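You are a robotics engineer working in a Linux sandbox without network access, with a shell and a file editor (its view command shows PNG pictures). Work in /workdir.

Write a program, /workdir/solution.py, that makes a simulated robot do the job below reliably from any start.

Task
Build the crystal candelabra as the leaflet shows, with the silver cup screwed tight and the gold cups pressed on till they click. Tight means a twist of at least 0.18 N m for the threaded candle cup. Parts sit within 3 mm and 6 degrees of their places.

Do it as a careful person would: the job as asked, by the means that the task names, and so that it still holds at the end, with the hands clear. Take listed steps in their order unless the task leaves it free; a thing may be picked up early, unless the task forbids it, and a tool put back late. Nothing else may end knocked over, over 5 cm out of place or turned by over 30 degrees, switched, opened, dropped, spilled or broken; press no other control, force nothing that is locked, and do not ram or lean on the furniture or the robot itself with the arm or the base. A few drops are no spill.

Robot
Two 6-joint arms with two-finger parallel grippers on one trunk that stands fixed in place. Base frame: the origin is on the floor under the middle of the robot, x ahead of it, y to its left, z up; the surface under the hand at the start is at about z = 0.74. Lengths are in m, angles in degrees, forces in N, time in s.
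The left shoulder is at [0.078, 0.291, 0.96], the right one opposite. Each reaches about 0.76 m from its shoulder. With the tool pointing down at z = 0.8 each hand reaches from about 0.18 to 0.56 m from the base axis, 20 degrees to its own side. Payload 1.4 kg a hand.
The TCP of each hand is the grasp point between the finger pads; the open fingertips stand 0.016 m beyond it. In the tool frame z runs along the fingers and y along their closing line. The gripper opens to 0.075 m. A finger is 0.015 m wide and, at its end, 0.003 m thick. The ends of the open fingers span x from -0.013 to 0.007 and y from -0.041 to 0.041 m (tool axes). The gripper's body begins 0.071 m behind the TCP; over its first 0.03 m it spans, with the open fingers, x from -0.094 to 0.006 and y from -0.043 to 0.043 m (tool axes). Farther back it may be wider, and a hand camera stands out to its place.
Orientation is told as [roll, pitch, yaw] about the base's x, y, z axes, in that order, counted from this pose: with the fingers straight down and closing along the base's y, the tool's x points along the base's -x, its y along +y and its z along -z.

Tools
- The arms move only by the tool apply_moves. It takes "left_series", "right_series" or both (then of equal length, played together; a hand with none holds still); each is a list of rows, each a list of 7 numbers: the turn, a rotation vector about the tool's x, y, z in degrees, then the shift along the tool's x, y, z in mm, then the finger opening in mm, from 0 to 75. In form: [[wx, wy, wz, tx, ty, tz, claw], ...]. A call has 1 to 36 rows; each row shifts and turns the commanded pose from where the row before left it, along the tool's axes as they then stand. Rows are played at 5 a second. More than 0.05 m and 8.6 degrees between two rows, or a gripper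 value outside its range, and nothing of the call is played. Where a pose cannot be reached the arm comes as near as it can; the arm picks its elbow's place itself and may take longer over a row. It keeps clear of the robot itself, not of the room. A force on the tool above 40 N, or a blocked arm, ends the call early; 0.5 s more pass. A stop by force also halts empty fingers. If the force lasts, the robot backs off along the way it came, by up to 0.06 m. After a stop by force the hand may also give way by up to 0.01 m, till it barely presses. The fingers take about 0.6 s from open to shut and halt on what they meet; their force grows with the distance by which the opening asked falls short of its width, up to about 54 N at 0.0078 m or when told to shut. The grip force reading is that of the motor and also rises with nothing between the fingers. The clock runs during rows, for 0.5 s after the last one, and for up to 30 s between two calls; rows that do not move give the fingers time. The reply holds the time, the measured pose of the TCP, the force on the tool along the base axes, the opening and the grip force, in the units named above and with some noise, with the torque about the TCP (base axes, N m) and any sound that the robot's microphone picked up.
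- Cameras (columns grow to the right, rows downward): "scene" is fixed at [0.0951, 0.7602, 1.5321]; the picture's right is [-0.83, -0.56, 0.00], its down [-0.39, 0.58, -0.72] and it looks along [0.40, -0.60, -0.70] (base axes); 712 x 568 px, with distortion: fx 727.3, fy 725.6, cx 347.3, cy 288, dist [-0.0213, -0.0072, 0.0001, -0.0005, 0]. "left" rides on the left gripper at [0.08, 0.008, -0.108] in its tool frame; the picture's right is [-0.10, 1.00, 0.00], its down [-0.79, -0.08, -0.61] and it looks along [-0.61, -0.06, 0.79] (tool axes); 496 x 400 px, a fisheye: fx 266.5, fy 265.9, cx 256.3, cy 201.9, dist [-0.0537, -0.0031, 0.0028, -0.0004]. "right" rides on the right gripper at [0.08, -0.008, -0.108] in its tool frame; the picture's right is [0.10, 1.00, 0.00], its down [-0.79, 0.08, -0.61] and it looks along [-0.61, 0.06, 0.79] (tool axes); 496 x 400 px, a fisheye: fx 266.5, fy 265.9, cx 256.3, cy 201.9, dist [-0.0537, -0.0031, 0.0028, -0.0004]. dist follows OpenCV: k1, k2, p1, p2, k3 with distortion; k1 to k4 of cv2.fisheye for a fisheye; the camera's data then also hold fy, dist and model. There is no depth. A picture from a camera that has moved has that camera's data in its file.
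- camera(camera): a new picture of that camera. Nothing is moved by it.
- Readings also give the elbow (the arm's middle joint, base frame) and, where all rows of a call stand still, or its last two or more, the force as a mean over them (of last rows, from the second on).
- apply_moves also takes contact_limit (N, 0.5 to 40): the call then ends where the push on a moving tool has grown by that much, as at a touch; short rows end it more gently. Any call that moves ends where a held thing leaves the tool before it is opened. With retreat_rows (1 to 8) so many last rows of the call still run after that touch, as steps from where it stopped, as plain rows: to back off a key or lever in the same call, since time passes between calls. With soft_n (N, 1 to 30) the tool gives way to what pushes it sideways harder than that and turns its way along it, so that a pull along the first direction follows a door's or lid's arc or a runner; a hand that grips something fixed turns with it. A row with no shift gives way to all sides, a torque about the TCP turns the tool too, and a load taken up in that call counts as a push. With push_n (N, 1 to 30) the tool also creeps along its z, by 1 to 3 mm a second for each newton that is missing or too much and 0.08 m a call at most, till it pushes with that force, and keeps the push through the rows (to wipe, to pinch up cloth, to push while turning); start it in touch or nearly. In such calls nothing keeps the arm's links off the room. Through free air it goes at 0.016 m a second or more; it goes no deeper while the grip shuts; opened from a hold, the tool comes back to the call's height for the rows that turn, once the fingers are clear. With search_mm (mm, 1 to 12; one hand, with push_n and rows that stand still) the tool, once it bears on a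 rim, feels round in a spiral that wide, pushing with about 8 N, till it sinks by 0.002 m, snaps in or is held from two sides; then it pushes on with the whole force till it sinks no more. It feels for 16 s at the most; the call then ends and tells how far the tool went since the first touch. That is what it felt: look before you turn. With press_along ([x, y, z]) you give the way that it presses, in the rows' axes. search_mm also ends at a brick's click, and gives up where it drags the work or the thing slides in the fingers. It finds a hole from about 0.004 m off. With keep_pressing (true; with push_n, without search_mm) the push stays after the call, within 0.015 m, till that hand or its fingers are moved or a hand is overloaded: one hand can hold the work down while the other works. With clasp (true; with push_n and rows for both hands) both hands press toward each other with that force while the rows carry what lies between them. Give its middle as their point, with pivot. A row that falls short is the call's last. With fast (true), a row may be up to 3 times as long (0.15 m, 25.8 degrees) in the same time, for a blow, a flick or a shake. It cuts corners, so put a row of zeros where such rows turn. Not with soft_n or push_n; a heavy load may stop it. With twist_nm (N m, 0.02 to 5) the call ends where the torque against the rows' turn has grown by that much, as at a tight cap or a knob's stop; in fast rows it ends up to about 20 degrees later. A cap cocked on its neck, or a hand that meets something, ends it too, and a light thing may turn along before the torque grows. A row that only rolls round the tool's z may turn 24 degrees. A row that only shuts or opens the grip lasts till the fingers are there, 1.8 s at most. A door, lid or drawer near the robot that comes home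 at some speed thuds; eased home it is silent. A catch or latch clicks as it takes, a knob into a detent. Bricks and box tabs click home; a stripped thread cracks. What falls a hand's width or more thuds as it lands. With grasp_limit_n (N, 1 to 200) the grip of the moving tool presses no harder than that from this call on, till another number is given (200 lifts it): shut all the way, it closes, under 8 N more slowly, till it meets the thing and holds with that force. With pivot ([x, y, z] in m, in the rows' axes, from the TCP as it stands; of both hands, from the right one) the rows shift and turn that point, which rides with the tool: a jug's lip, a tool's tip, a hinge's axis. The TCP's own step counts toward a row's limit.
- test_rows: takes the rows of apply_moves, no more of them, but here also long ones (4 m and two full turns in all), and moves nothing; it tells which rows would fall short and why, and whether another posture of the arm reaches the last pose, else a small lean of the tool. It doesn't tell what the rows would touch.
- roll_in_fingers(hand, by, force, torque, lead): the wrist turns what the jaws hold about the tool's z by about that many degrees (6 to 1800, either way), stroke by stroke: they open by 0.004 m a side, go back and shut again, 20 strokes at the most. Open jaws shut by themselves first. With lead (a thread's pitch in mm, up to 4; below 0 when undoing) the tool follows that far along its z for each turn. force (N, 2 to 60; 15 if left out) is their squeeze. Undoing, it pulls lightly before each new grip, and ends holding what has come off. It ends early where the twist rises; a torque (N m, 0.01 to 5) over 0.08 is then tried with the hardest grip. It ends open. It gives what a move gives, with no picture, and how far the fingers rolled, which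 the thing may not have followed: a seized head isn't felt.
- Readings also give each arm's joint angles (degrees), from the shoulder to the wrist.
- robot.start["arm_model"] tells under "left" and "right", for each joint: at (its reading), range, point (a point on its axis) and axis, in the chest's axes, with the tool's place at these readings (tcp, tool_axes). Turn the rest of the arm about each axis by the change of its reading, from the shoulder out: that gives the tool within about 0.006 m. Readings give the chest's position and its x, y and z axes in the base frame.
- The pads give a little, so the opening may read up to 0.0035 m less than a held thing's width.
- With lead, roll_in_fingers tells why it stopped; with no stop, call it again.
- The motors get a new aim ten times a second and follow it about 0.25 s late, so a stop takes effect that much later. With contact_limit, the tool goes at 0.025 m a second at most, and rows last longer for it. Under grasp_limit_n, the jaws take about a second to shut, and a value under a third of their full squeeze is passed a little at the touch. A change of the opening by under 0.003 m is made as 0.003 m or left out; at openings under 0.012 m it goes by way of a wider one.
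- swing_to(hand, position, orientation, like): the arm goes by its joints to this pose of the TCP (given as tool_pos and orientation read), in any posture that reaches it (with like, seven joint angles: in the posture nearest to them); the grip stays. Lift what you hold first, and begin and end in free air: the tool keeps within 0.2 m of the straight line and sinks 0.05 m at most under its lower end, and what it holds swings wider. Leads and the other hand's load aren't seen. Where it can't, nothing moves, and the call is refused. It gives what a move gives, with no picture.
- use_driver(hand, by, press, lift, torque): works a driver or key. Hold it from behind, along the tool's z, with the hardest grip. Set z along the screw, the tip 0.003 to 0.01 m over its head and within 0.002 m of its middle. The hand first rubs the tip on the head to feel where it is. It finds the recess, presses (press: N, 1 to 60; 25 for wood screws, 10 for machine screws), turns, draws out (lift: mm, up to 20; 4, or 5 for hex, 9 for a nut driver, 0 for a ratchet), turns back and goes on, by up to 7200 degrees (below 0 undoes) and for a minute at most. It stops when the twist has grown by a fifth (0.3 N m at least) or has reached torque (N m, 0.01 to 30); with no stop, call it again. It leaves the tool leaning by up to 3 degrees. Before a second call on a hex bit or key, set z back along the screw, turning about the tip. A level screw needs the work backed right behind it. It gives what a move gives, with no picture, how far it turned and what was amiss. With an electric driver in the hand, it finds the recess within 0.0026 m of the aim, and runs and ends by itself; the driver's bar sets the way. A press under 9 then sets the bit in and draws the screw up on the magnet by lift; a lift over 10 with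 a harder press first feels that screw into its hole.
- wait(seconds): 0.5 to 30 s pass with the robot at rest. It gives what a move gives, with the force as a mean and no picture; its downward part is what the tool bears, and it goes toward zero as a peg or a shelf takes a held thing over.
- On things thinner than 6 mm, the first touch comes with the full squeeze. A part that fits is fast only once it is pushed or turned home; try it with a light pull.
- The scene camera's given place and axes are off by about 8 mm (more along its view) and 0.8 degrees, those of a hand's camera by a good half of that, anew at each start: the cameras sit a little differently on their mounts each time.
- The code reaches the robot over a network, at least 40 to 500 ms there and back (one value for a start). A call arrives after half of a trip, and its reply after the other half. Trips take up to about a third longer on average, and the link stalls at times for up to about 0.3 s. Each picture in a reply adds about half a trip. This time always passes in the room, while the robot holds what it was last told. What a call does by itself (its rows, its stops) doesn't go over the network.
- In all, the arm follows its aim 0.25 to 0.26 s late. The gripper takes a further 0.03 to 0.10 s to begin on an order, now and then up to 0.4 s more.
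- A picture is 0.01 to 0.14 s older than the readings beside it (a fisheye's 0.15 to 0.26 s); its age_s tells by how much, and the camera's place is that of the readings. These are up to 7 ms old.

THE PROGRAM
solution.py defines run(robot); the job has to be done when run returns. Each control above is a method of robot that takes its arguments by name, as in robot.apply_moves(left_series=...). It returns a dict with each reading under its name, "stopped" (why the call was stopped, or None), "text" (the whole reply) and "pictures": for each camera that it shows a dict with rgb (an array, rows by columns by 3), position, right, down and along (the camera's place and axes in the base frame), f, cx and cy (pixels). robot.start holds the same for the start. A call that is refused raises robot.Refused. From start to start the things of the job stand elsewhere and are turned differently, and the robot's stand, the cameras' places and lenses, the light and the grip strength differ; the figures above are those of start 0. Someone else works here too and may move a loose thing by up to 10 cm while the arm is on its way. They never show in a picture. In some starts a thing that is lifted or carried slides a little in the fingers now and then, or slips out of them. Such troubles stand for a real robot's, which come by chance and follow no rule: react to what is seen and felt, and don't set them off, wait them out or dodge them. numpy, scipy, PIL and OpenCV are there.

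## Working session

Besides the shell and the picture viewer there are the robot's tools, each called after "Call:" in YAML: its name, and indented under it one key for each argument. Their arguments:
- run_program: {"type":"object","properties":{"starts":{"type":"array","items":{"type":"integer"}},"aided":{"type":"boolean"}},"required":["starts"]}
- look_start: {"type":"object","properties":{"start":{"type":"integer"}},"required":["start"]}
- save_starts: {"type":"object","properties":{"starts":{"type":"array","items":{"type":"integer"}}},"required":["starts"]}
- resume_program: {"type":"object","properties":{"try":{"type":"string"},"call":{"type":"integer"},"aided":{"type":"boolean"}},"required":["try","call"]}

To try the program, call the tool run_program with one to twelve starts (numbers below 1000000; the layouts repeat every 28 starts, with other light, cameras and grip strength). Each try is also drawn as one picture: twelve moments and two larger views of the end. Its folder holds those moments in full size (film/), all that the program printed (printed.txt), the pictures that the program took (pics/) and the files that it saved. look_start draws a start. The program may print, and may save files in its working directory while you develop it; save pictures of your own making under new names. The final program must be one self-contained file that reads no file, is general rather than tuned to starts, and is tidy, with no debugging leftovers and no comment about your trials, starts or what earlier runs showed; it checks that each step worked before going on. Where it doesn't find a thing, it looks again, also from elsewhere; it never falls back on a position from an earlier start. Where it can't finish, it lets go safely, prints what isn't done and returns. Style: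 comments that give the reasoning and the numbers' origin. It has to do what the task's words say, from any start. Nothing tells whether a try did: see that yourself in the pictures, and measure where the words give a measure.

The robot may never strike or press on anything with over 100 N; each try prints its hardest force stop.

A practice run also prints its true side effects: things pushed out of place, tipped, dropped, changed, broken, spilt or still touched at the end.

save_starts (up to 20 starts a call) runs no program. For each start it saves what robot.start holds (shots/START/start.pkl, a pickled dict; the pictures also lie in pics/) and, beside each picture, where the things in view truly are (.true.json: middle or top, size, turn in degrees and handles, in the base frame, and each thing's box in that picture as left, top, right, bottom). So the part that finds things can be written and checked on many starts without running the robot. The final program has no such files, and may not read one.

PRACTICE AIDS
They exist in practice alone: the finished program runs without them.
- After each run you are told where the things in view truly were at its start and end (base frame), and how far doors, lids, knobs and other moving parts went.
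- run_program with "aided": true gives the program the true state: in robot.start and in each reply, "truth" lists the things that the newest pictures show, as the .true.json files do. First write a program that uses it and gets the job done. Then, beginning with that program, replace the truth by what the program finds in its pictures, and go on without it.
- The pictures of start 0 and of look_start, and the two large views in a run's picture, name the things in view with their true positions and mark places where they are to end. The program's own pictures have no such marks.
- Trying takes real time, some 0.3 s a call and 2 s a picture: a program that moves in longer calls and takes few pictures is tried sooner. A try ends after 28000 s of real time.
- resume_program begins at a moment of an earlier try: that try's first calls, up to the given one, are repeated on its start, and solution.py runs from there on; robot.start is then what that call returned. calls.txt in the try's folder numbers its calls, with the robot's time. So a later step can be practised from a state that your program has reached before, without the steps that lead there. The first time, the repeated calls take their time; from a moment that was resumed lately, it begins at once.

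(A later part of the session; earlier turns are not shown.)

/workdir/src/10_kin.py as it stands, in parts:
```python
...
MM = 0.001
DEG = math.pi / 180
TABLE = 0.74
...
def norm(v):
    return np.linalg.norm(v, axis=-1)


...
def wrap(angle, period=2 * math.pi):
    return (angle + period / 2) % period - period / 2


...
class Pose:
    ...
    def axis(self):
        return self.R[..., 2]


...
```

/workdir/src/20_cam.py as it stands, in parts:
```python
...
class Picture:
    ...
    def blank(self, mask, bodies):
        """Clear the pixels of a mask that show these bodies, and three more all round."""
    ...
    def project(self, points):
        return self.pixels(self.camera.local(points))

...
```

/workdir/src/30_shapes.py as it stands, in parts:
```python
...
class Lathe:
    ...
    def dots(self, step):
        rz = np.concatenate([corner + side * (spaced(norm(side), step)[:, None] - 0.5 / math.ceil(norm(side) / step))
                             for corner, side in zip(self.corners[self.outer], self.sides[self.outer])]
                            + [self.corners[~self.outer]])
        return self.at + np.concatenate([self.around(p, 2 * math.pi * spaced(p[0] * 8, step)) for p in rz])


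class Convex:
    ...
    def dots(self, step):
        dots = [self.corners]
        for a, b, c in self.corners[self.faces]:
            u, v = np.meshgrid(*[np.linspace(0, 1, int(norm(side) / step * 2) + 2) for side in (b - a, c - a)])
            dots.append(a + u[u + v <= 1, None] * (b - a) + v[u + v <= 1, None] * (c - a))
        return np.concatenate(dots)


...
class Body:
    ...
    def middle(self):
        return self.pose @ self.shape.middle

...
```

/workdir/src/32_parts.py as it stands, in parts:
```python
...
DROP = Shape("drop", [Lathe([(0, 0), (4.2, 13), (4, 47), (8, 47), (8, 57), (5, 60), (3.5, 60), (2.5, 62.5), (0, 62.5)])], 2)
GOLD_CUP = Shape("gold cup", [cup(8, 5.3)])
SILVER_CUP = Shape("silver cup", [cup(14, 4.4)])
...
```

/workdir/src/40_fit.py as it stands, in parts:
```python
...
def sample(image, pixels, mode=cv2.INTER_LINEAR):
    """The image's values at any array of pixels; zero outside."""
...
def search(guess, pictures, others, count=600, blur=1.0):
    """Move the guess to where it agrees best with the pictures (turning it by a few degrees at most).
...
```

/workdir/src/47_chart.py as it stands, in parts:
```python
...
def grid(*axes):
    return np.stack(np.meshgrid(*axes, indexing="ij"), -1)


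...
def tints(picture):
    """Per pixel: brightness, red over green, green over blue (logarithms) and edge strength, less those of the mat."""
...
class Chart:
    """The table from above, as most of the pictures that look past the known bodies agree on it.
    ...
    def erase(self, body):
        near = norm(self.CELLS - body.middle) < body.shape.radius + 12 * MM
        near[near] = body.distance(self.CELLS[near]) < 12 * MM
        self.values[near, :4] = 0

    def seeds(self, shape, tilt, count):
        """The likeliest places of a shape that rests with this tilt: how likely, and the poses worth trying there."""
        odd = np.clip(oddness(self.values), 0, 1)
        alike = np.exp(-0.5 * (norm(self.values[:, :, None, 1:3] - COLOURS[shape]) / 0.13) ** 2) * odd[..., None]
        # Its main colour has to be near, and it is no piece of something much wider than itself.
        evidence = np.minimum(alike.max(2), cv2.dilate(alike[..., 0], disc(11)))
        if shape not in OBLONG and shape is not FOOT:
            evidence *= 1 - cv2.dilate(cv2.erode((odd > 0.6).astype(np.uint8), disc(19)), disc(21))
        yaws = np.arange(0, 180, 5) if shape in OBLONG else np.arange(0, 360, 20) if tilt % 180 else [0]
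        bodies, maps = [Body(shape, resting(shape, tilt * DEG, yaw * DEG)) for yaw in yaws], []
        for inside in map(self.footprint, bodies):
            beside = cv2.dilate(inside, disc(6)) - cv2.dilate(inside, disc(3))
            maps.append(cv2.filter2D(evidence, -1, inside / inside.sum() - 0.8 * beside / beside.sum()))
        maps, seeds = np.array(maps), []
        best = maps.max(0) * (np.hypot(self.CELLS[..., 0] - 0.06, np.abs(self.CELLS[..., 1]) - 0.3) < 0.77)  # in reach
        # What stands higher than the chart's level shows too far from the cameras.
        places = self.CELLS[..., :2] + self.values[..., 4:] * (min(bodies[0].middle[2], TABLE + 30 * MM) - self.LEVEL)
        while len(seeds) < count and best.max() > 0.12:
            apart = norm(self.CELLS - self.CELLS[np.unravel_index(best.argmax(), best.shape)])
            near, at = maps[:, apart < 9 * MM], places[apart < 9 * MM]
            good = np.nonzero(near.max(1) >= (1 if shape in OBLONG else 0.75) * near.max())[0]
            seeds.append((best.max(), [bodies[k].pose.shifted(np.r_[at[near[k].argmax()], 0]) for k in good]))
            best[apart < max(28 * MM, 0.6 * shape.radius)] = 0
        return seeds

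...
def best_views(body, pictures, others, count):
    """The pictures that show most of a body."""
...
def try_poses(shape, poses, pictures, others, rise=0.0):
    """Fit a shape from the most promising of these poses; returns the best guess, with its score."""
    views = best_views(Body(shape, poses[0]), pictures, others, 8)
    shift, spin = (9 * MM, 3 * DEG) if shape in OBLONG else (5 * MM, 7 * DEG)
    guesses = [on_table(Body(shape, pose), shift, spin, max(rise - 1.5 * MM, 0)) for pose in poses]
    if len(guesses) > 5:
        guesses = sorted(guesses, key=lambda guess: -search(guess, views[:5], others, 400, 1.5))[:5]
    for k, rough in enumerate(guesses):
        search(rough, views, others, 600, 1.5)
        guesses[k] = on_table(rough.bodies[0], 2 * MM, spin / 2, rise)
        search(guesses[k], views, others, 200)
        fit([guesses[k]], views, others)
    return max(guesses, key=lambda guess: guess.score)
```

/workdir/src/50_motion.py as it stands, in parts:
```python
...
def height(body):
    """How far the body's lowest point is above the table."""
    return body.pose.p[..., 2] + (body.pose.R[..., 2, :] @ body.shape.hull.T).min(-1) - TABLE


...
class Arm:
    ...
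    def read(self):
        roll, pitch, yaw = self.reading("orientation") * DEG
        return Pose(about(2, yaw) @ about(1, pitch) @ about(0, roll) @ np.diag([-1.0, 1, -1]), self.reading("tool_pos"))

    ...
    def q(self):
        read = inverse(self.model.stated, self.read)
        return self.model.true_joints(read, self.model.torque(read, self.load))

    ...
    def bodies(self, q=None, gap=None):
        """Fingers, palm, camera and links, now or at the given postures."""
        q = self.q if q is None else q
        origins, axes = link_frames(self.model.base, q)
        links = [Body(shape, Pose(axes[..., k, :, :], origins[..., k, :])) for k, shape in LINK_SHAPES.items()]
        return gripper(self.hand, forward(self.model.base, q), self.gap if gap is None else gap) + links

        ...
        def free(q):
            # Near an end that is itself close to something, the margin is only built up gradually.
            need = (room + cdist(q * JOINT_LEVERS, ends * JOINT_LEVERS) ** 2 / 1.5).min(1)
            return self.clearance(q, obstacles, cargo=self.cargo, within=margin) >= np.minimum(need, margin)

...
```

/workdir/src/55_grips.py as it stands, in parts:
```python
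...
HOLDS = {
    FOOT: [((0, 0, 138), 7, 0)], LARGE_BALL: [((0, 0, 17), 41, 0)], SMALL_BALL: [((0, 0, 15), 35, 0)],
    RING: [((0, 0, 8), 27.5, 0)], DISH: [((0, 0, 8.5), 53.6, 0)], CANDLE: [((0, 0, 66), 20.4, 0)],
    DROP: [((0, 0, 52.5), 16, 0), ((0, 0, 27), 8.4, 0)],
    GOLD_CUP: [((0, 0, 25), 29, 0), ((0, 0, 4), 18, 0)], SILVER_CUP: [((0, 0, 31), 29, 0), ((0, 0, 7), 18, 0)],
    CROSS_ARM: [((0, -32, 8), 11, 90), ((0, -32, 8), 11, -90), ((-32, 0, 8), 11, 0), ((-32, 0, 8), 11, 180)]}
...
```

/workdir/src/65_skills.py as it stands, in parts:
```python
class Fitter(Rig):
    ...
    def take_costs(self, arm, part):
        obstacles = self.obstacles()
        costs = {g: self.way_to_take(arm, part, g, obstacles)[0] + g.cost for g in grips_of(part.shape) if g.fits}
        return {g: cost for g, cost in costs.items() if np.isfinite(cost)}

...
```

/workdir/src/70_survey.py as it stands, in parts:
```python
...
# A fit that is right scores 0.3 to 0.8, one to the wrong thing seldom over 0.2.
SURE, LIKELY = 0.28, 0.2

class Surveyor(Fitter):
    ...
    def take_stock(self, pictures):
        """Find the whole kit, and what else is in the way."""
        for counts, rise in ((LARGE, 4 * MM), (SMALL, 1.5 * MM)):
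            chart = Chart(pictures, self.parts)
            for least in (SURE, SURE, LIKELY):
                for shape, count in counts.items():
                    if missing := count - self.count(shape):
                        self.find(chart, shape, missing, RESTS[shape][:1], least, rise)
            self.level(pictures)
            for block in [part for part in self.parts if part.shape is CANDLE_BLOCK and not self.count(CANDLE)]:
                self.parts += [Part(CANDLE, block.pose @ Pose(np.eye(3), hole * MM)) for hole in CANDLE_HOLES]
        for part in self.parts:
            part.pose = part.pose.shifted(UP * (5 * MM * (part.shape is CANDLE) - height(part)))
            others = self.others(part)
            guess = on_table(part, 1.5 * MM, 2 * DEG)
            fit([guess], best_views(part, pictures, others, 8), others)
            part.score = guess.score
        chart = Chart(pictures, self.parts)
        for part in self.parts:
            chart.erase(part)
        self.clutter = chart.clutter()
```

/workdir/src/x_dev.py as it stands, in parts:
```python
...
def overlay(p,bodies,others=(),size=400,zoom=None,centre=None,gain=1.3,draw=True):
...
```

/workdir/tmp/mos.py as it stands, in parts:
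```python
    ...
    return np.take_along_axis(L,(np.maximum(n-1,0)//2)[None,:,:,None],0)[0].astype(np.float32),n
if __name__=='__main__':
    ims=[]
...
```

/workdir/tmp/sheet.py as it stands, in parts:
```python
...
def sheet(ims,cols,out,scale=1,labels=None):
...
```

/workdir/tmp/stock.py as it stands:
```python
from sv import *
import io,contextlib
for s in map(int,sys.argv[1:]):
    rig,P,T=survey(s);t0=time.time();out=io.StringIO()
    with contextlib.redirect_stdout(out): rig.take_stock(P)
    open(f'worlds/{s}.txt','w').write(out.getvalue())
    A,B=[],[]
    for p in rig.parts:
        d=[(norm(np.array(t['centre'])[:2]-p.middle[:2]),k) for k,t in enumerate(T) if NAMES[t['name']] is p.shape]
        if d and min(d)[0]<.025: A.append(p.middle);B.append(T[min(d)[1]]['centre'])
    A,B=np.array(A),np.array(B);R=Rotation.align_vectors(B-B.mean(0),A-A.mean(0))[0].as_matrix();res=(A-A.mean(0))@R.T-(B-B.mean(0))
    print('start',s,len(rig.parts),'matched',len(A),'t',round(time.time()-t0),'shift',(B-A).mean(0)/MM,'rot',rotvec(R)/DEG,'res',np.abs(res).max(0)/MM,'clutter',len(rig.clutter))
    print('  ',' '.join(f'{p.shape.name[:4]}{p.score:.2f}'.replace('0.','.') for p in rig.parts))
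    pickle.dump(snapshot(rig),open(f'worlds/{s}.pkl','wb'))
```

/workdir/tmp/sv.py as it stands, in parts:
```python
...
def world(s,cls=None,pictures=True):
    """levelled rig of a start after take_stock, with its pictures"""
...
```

View /workdir/tmp/a.png

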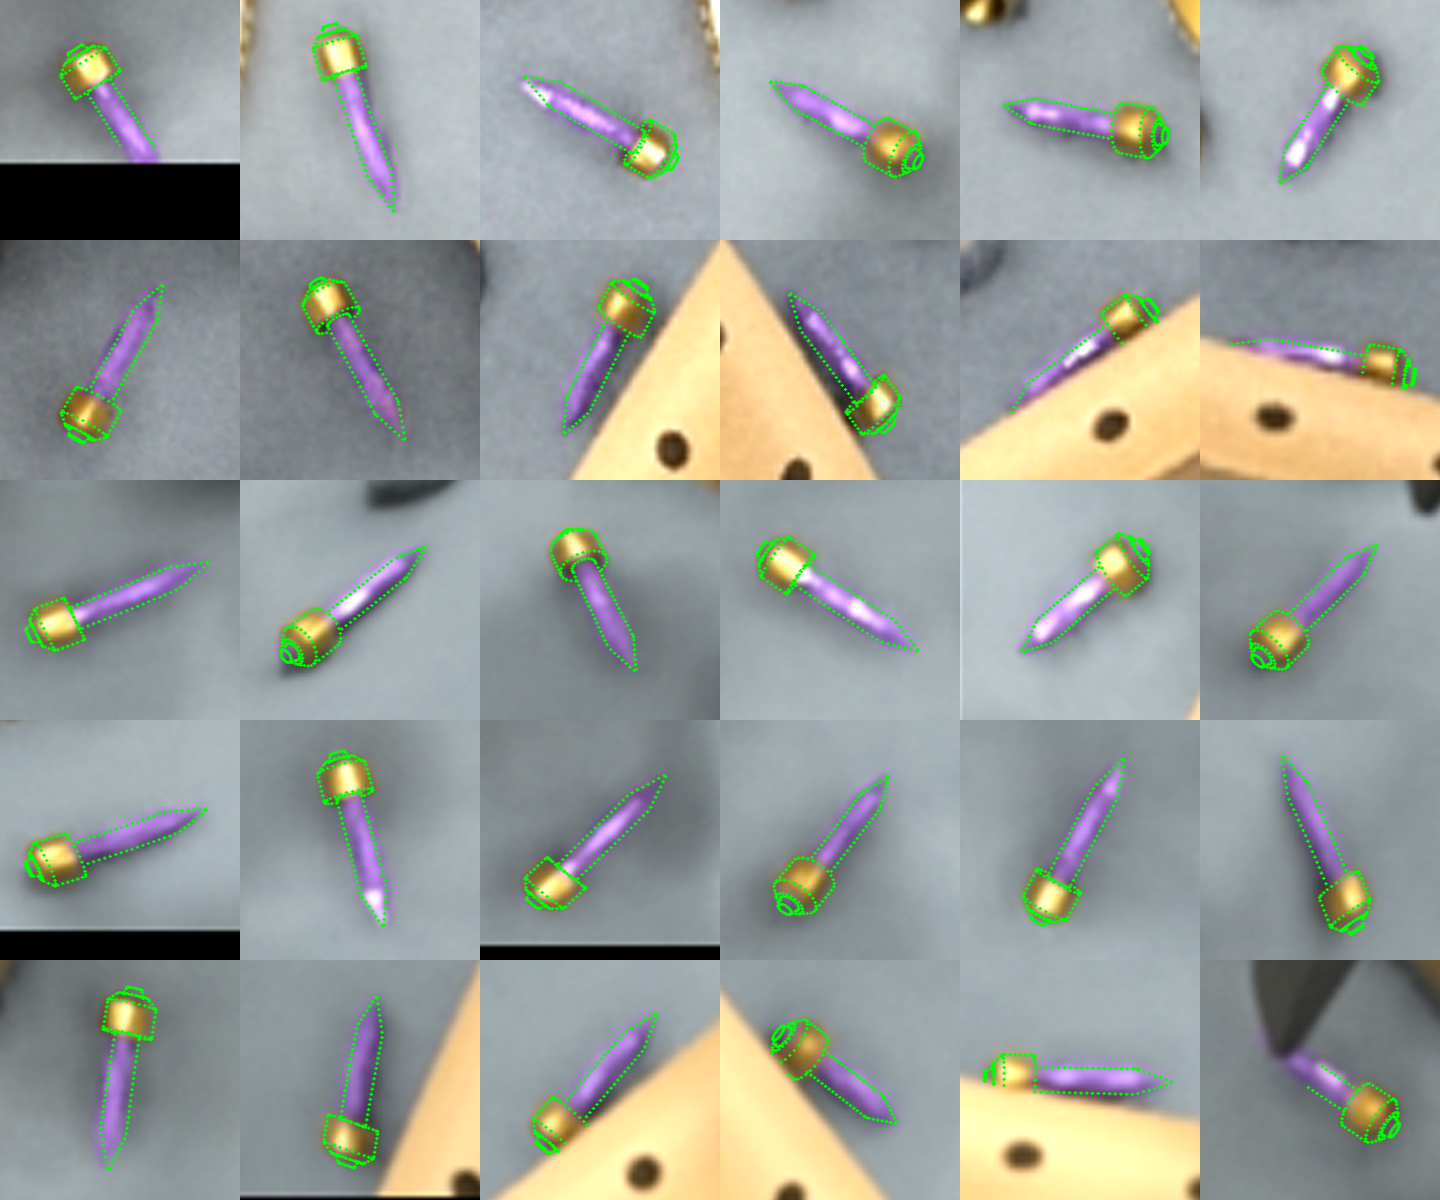

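```bash
cd /workdir; python3 - <<'E'
s=open('src/47_chart.py').read()
s=s.replace("""        best = maps.max(0) * (np.hypot(self.CELLS[..., 0] - 0.06, np.abs(self.CELLS[..., 1]) - 0.3) < 0.77)  # in reach
""","")
s=s.replace("""        while len(seeds) < count and""","""        best = maps.max(0) * (np.hypot(places[..., 0] - 0.06, np.abs(places[..., 1]) - 0.3) < 0.79)  # about in reach
        while len(seeds) < count and""")
s=s.replace("""        search(guesses[k], views, others, 200)""","""        search(guesses[k], views, others, 600)""")
open('src/47_chart.py','w').write(s)
s=open('src/70_survey.py').read()
s=s.replace("SURE, LIKELY = 0.28, 0.2","SURE, LIKELY = 0.25, 0.2").replace("(SURE, SURE, LIKELY)","(SURE, LIKELY)")
open('src/70_survey.py','w').write(s)
E
cd tmp; export OMP_NUM_THREADS=1 OPENBLAS_NUM_THREADS=1; python3 stock.py 0 2 3 4 5 > c1.txt & python3 stock.py 6 7 9 12 22 > c2.txt; wait; cat c1.txt c2.txt | tr -d "'" | grep start | cut -c1-30
cat > t.py <<'E'
from sv import *
for s in map(int,sys.argv[1:]):
    rig=world(s,pictures=False);allp=list(rig.parts);out=[];t=time.time()
    def best(p):
        c={a.hand[0]:min(list(rig.take_costs(a,p).values())+[np.inf]) for a in rig.arms.values() if norm((p.middle-a.model.base.p)[:2])<.75}
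        return min(c.values())
    for p in allp:
        if p.shape not in HOLDS: continue
        rig.parts=allp;c=best(p)
        if c>1.5:
            rig.parts=[q for q in allp if q is p or q.shape not in HOLDS];c2=best(p)
            rig.parts=[p];keep=rig.clutter;rig.clutter=np.zeros((0,3));c3=best(p);rig.clutter=keep
            r=np.hypot(p.middle[0]-.06,abs(p.middle[1])-.3);hd=math.atan2(p.middle[1]-.3*np.sign(p.middle[1]),p.middle[0]-.06)
            out.append(f'  {p} {p.middle[:2]} r={r:.3f} skew={wrap(math.atan2(p.pose.axis[1],p.pose.axis[0])-hd,math.pi)/DEG*(p.pose.axis[2]<.5):.0f} all {c:.1f} fixed {c2:.1f} free {c3:.1f}')
    print('start',s,round(time.time()-t));print('\n'.join(out))
E
python3 t.py 0 2 3 4 5 > c1.txt & python3 t.py 6 7 9 12 22 > c2.txt; wait; cat c1.txt c2.txt
```

```text
start 0 21 matched 17 t 29 shi
start 2 21 matched 18 t 27 shi
start 3 21 matched 16 t 27 shi
start 4 21 matched 16 t 29 shi
start 5 21 matched 16 t 33 shi
start 6 21 matched 16 t 28 shi
start 7 21 matched 17 t 27 shi
start 9 21 matched 16 t 29 shi
start 12 21 matched 16 t 27 sh
start 22 21 matched 16 t 33 sh
start 0 29
  drop [0.63 0.45] r=0.587 skew=-14 all inf fixed inf free 0.6
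  drop [0.73 0.45] r=0.686 skew=-45 all inf fixed inf free inf
start 2 23
  drop [0.68 0.48] r=0.647 skew=82 all inf fixed inf free inf
  gold cup [ 0.65 -0.35] r=0.589 skew=80 all 3.1 fixed 3.0 free 3.0
start 3 28
  drop [0.6  0.43] r=0.553 skew=35 all inf fixed inf free 0.7
  drop [0.5  0.44] r=0.460 skew=59 all inf fixed inf free 0.5
start 4 31
  drop [0.62 0.26] r=0.557 skew=88 all 2.6 fixed 2.6 free 2.6
start 5 28
  drop [0.48 0.32] r=0.424 skew=-76 all 2.2 fixed 2.2 free 0.6
  gold cup [0.34 0.68] r=0.476 skew=-53 all inf fixed inf free 0.2
  drop [0.6  0.29] r=0.544 skew=-72 all 2.7 fixed 2.7 free 0.9
start 6 38
  drop [0.53 0.35] r=0.473 skew=-56 all inf fixed inf free 0.4
  gold cup [ 0.58 -0.13] r=0.551 skew=-37 all 3.4 fixed 0.2 free 0.2
start 7 21

start 9 24
  large ball [0.77 0.16] r=0.724 skew=0 all inf fixed inf free inf
  drop [ 0.64 -0.1 ] r=0.616 skew=26 all inf fixed inf free 0.7
  drop [0.55 0.21] r=0.495 skew=-58 all inf fixed inf free 0.5
start 12 25
  drop [0.65 0.4 ] r=0.603 skew=75 all inf fixed inf free inf
  drop [0.71 0.41] r=0.659 skew=79 all inf fixed inf free inf
start 22 27
  drop [0.67 0.2 ] r=0.623 skew=-59 all inf fixed inf free inf
  drop [0.66 0.3 ] r=0.598 skew=-89 all inf fixed inf free inf
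```

```bash
cd /workdir
cd tmp; cat > top.py <<'E'
from sv import *
def top(rig,bodies=(),k=700,label=''):
    im=np.full((int(.66*k),int(1.3*k),3),255,'u1')
    px=lambda p:np.stack([(.65-p[...,1])*k,(.84-p[...,0])*k],-1)
    for x in px(rig.clutter).astype(int): cv2.circle(im,tuple(x),1,(200,200,200),-1)
    for b in list(rig.parts)+list(bodies):
        col=(255,0,0) if b not in rig.parts else (150,0,200) if b.shape is DROP else (0,0,0)
        if b.shape is DROP:
            for x in px(b.dots()): cv2.circle(im,tuple(x.astype(int)),0,col)
        else:
          for so in b.shape.solids: cv2.polylines(im,[cv2.convexHull((px(b.pose@so.creases[0])*8).astype(np.int32))],True,col,1,cv2.LINE_AA,3)
        if b in rig.parts and b.shape in(GOLD_CUP,SILVER_CUP): cv2.putText(im,b.shape.name[0],tuple(px(b.middle).astype(int)-[4,-4]),0,.4,(200,100,0))
    cv2.drawMarker(im,tuple(px(np.array([.355,.026])).astype(int)),(0,160,0))
    cv2.putText(im,str(label),(5,20),0,.7,(0,0,0),2)
    return im
if __name__=='__main__': sheet([top(world(int(s),pictures=False),label=s) for s in sys.argv[1:]],2,'a.png')
E
rm -f a.png; python3 top.py 0 3 5 6 9 12 22 4
```

```text
(no output)
```

View /workdir/tmp/a.png

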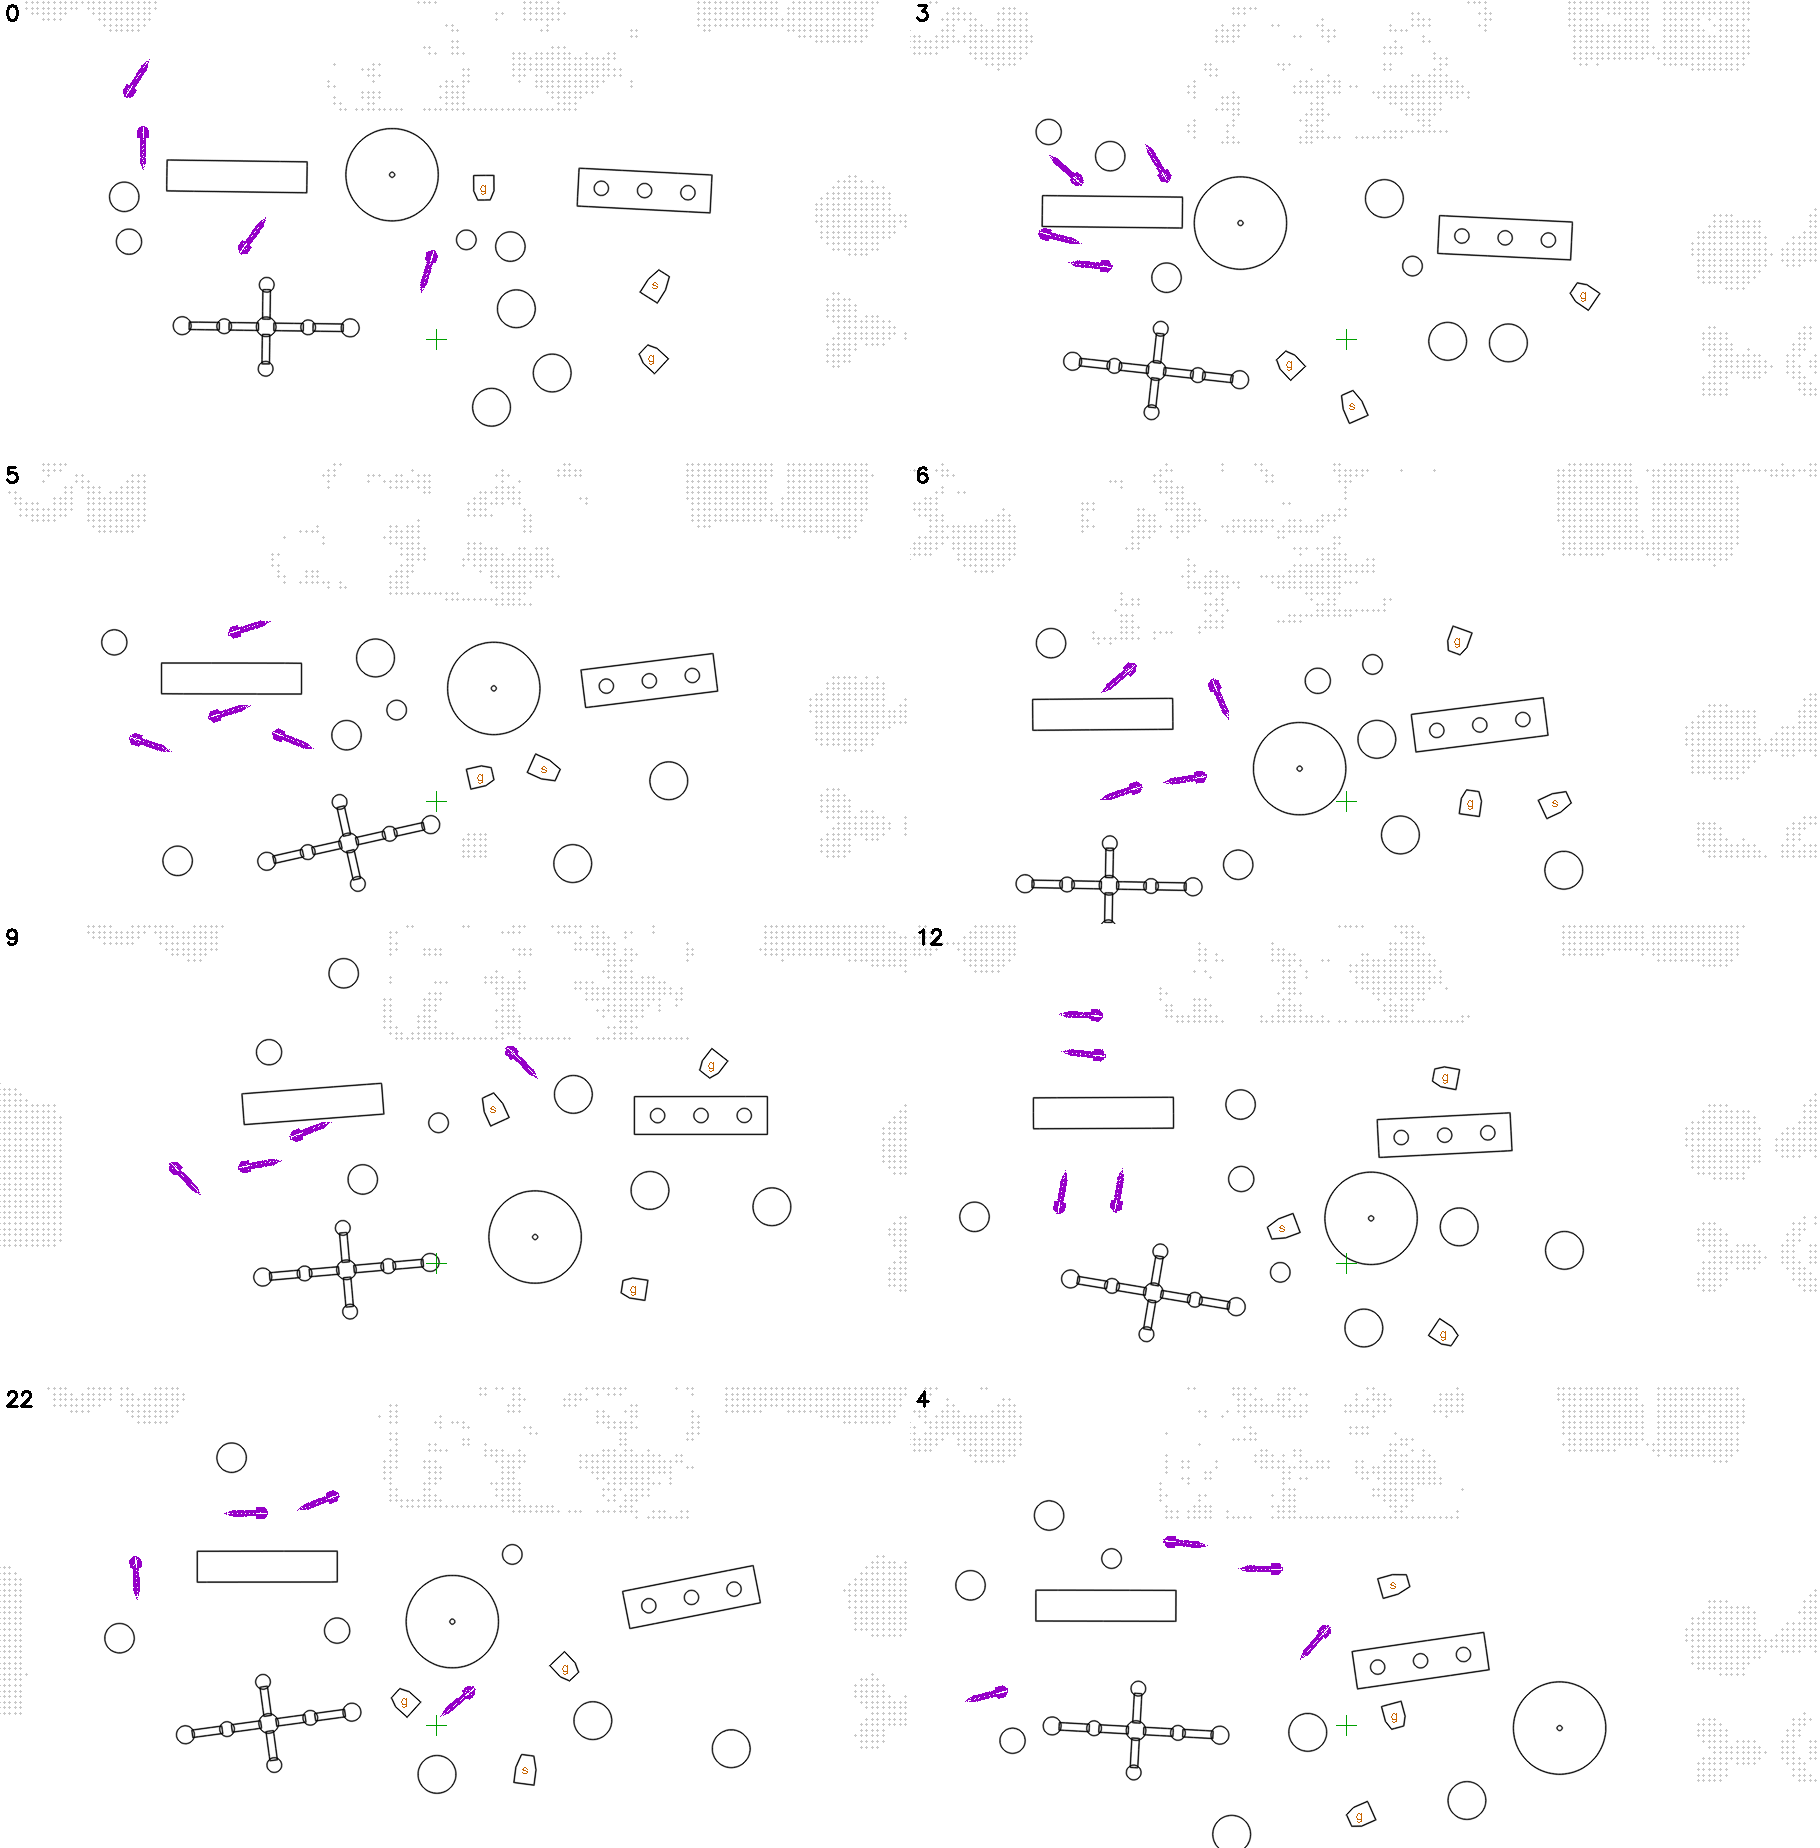

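```bash
cd /workdir/tmp; grep gold worlds/5.txt; cat > t.py <<'E'
from sv import *
ims=[]
for s in (5,6,12):
    rig,P,T=world(s)
    leaf=grid(np.arange(.69,.72,.004),np.arange(-.1,.15,.004),[.785]).reshape(-1,3);mat=grid(np.arange(.27,.62,.01),np.arange(-.5,.5,.01),[TABLE]).reshape(-1,3)
    A=[];B=[]
    for p in P:
        t=tints(p);fr=p.blank(p.free.copy(),rig.parts)
        for L,X in((A,leaf),(B,mat)):
            px=p.project(X);ok=sample(fr,px,cv2.INTER_NEAREST)>0;L.append(sample(t,px[ok]))
    A=np.concatenate(A);B=np.concatenate(B);print(s,'leaf',np.percentile(A,[2,10,50],axis=0).T.round(2).tolist(),'mat',np.percentile(B,[10,50,90],axis=0).T.round(3).tolist())
    if s==5:
        rig.parts=[p for p in rig.parts if p.middle[1]<.6];ch=Chart(P,rig.parts)
        for p in rig.parts: ch.erase(p)
        for st,poses in ch.seeds(GOLD_CUP,90,2):
            g=try_poses(GOLD_CUP,poses,P,rig.parts,1.5*MM);b=g.bodies[0];print(s,st,g.score,b.middle,height(b)/MM,len(poses))
            ims+=[overlay(p,[b],rig.parts,size=200) for p in best_views(b,P,rig.parts,6)]
sheet(ims,6,'a.png')
E
rm -f a.png; python3 t.py
```

```text
gold cup ['0.37/0.61', '0.12/0.61', '0.30/0.56']
5 leaf [[-0.31, -0.16, 0.38], [0.06, 0.07, 0.07], [0.06, 0.07, 0.08], [-0.02, -0.01, 0.03]] mat [[-0.144, 0.024, 0.109], [-0.01, -0.003, 0.005], [-0.008, -0.002, 0.004], [-0.015, -0.005, 0.008]]
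5 0.6430481753854418 0.1350265938731471 [ 0.67 -0.1   0.75] -0.1411358210027247 18
5 0.5386108190547052 0.29380466428366087 [0.34 0.68 0.75] -0.5422109467675407 18
6 leaf [[-0.68, -0.26, 0.3], [-0.01, -0.01, 0.07], [-0.0, 0.0, 0.08], [-0.02, -0.01, 0.02]] mat [[-0.171, 0.014, 0.1], [-0.011, -0.002, 0.006], [-0.009, -0.002, 0.006], [-0.019, -0.004, 0.013]]
12 leaf [[-0.3, -0.23, 0.33], [0.02, 0.06, 0.07], [0.03, 0.06, 0.08], [-0.02, -0.01, 0.07]] mat [[-0.17, 0.02, 0.079], [-0.009, -0.002, 0.005], [-0.008, -0.002, 0.005], [-0.013, -0.003, 0.01]]
```

View /workdir/tmp/a.png

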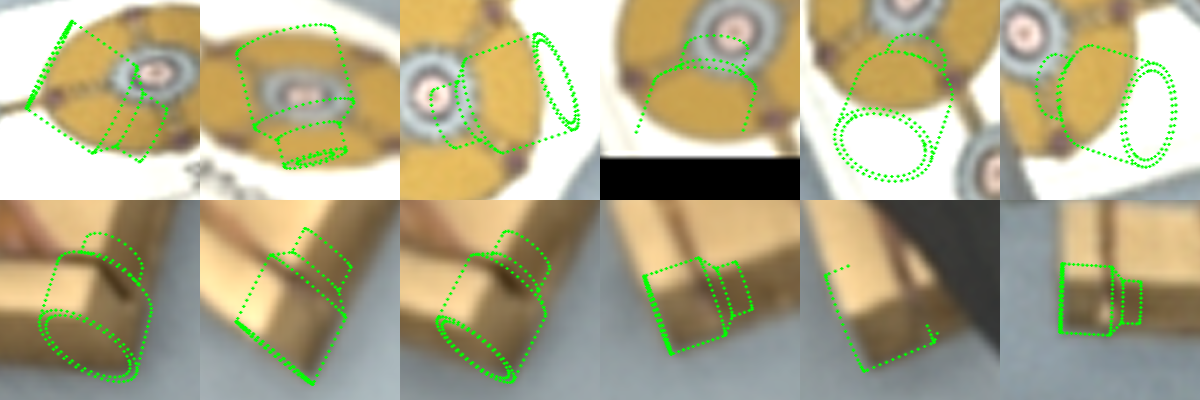

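```bash
cd /workdir; wc -l src/*.py; cat tmp/build.sh
```

```text
    11 src/00_head.py
   256 src/10_kin.py
    74 src/20_cam.py
   177 src/30_shapes.py
    70 src/32_parts.py
   172 src/40_fit.py
   115 src/45_calib.py
   153 src/47_chart.py
   248 src/50_motion.py
    60 src/55_grips.py
   198 src/60_rig.py
   288 src/65_skills.py
   106 src/70_survey.py
    78 src/x_base.py
    69 src/x_dev.py
  2075 total
#!/bin/bash
# build.sh [extra files...]: solution.py = numbered modules + extras
cd /workdir && cat src/[0-9]*.py "$@" > solution.py && python3 -c "compile(open('solution.py').read(),'s','exec')"
```

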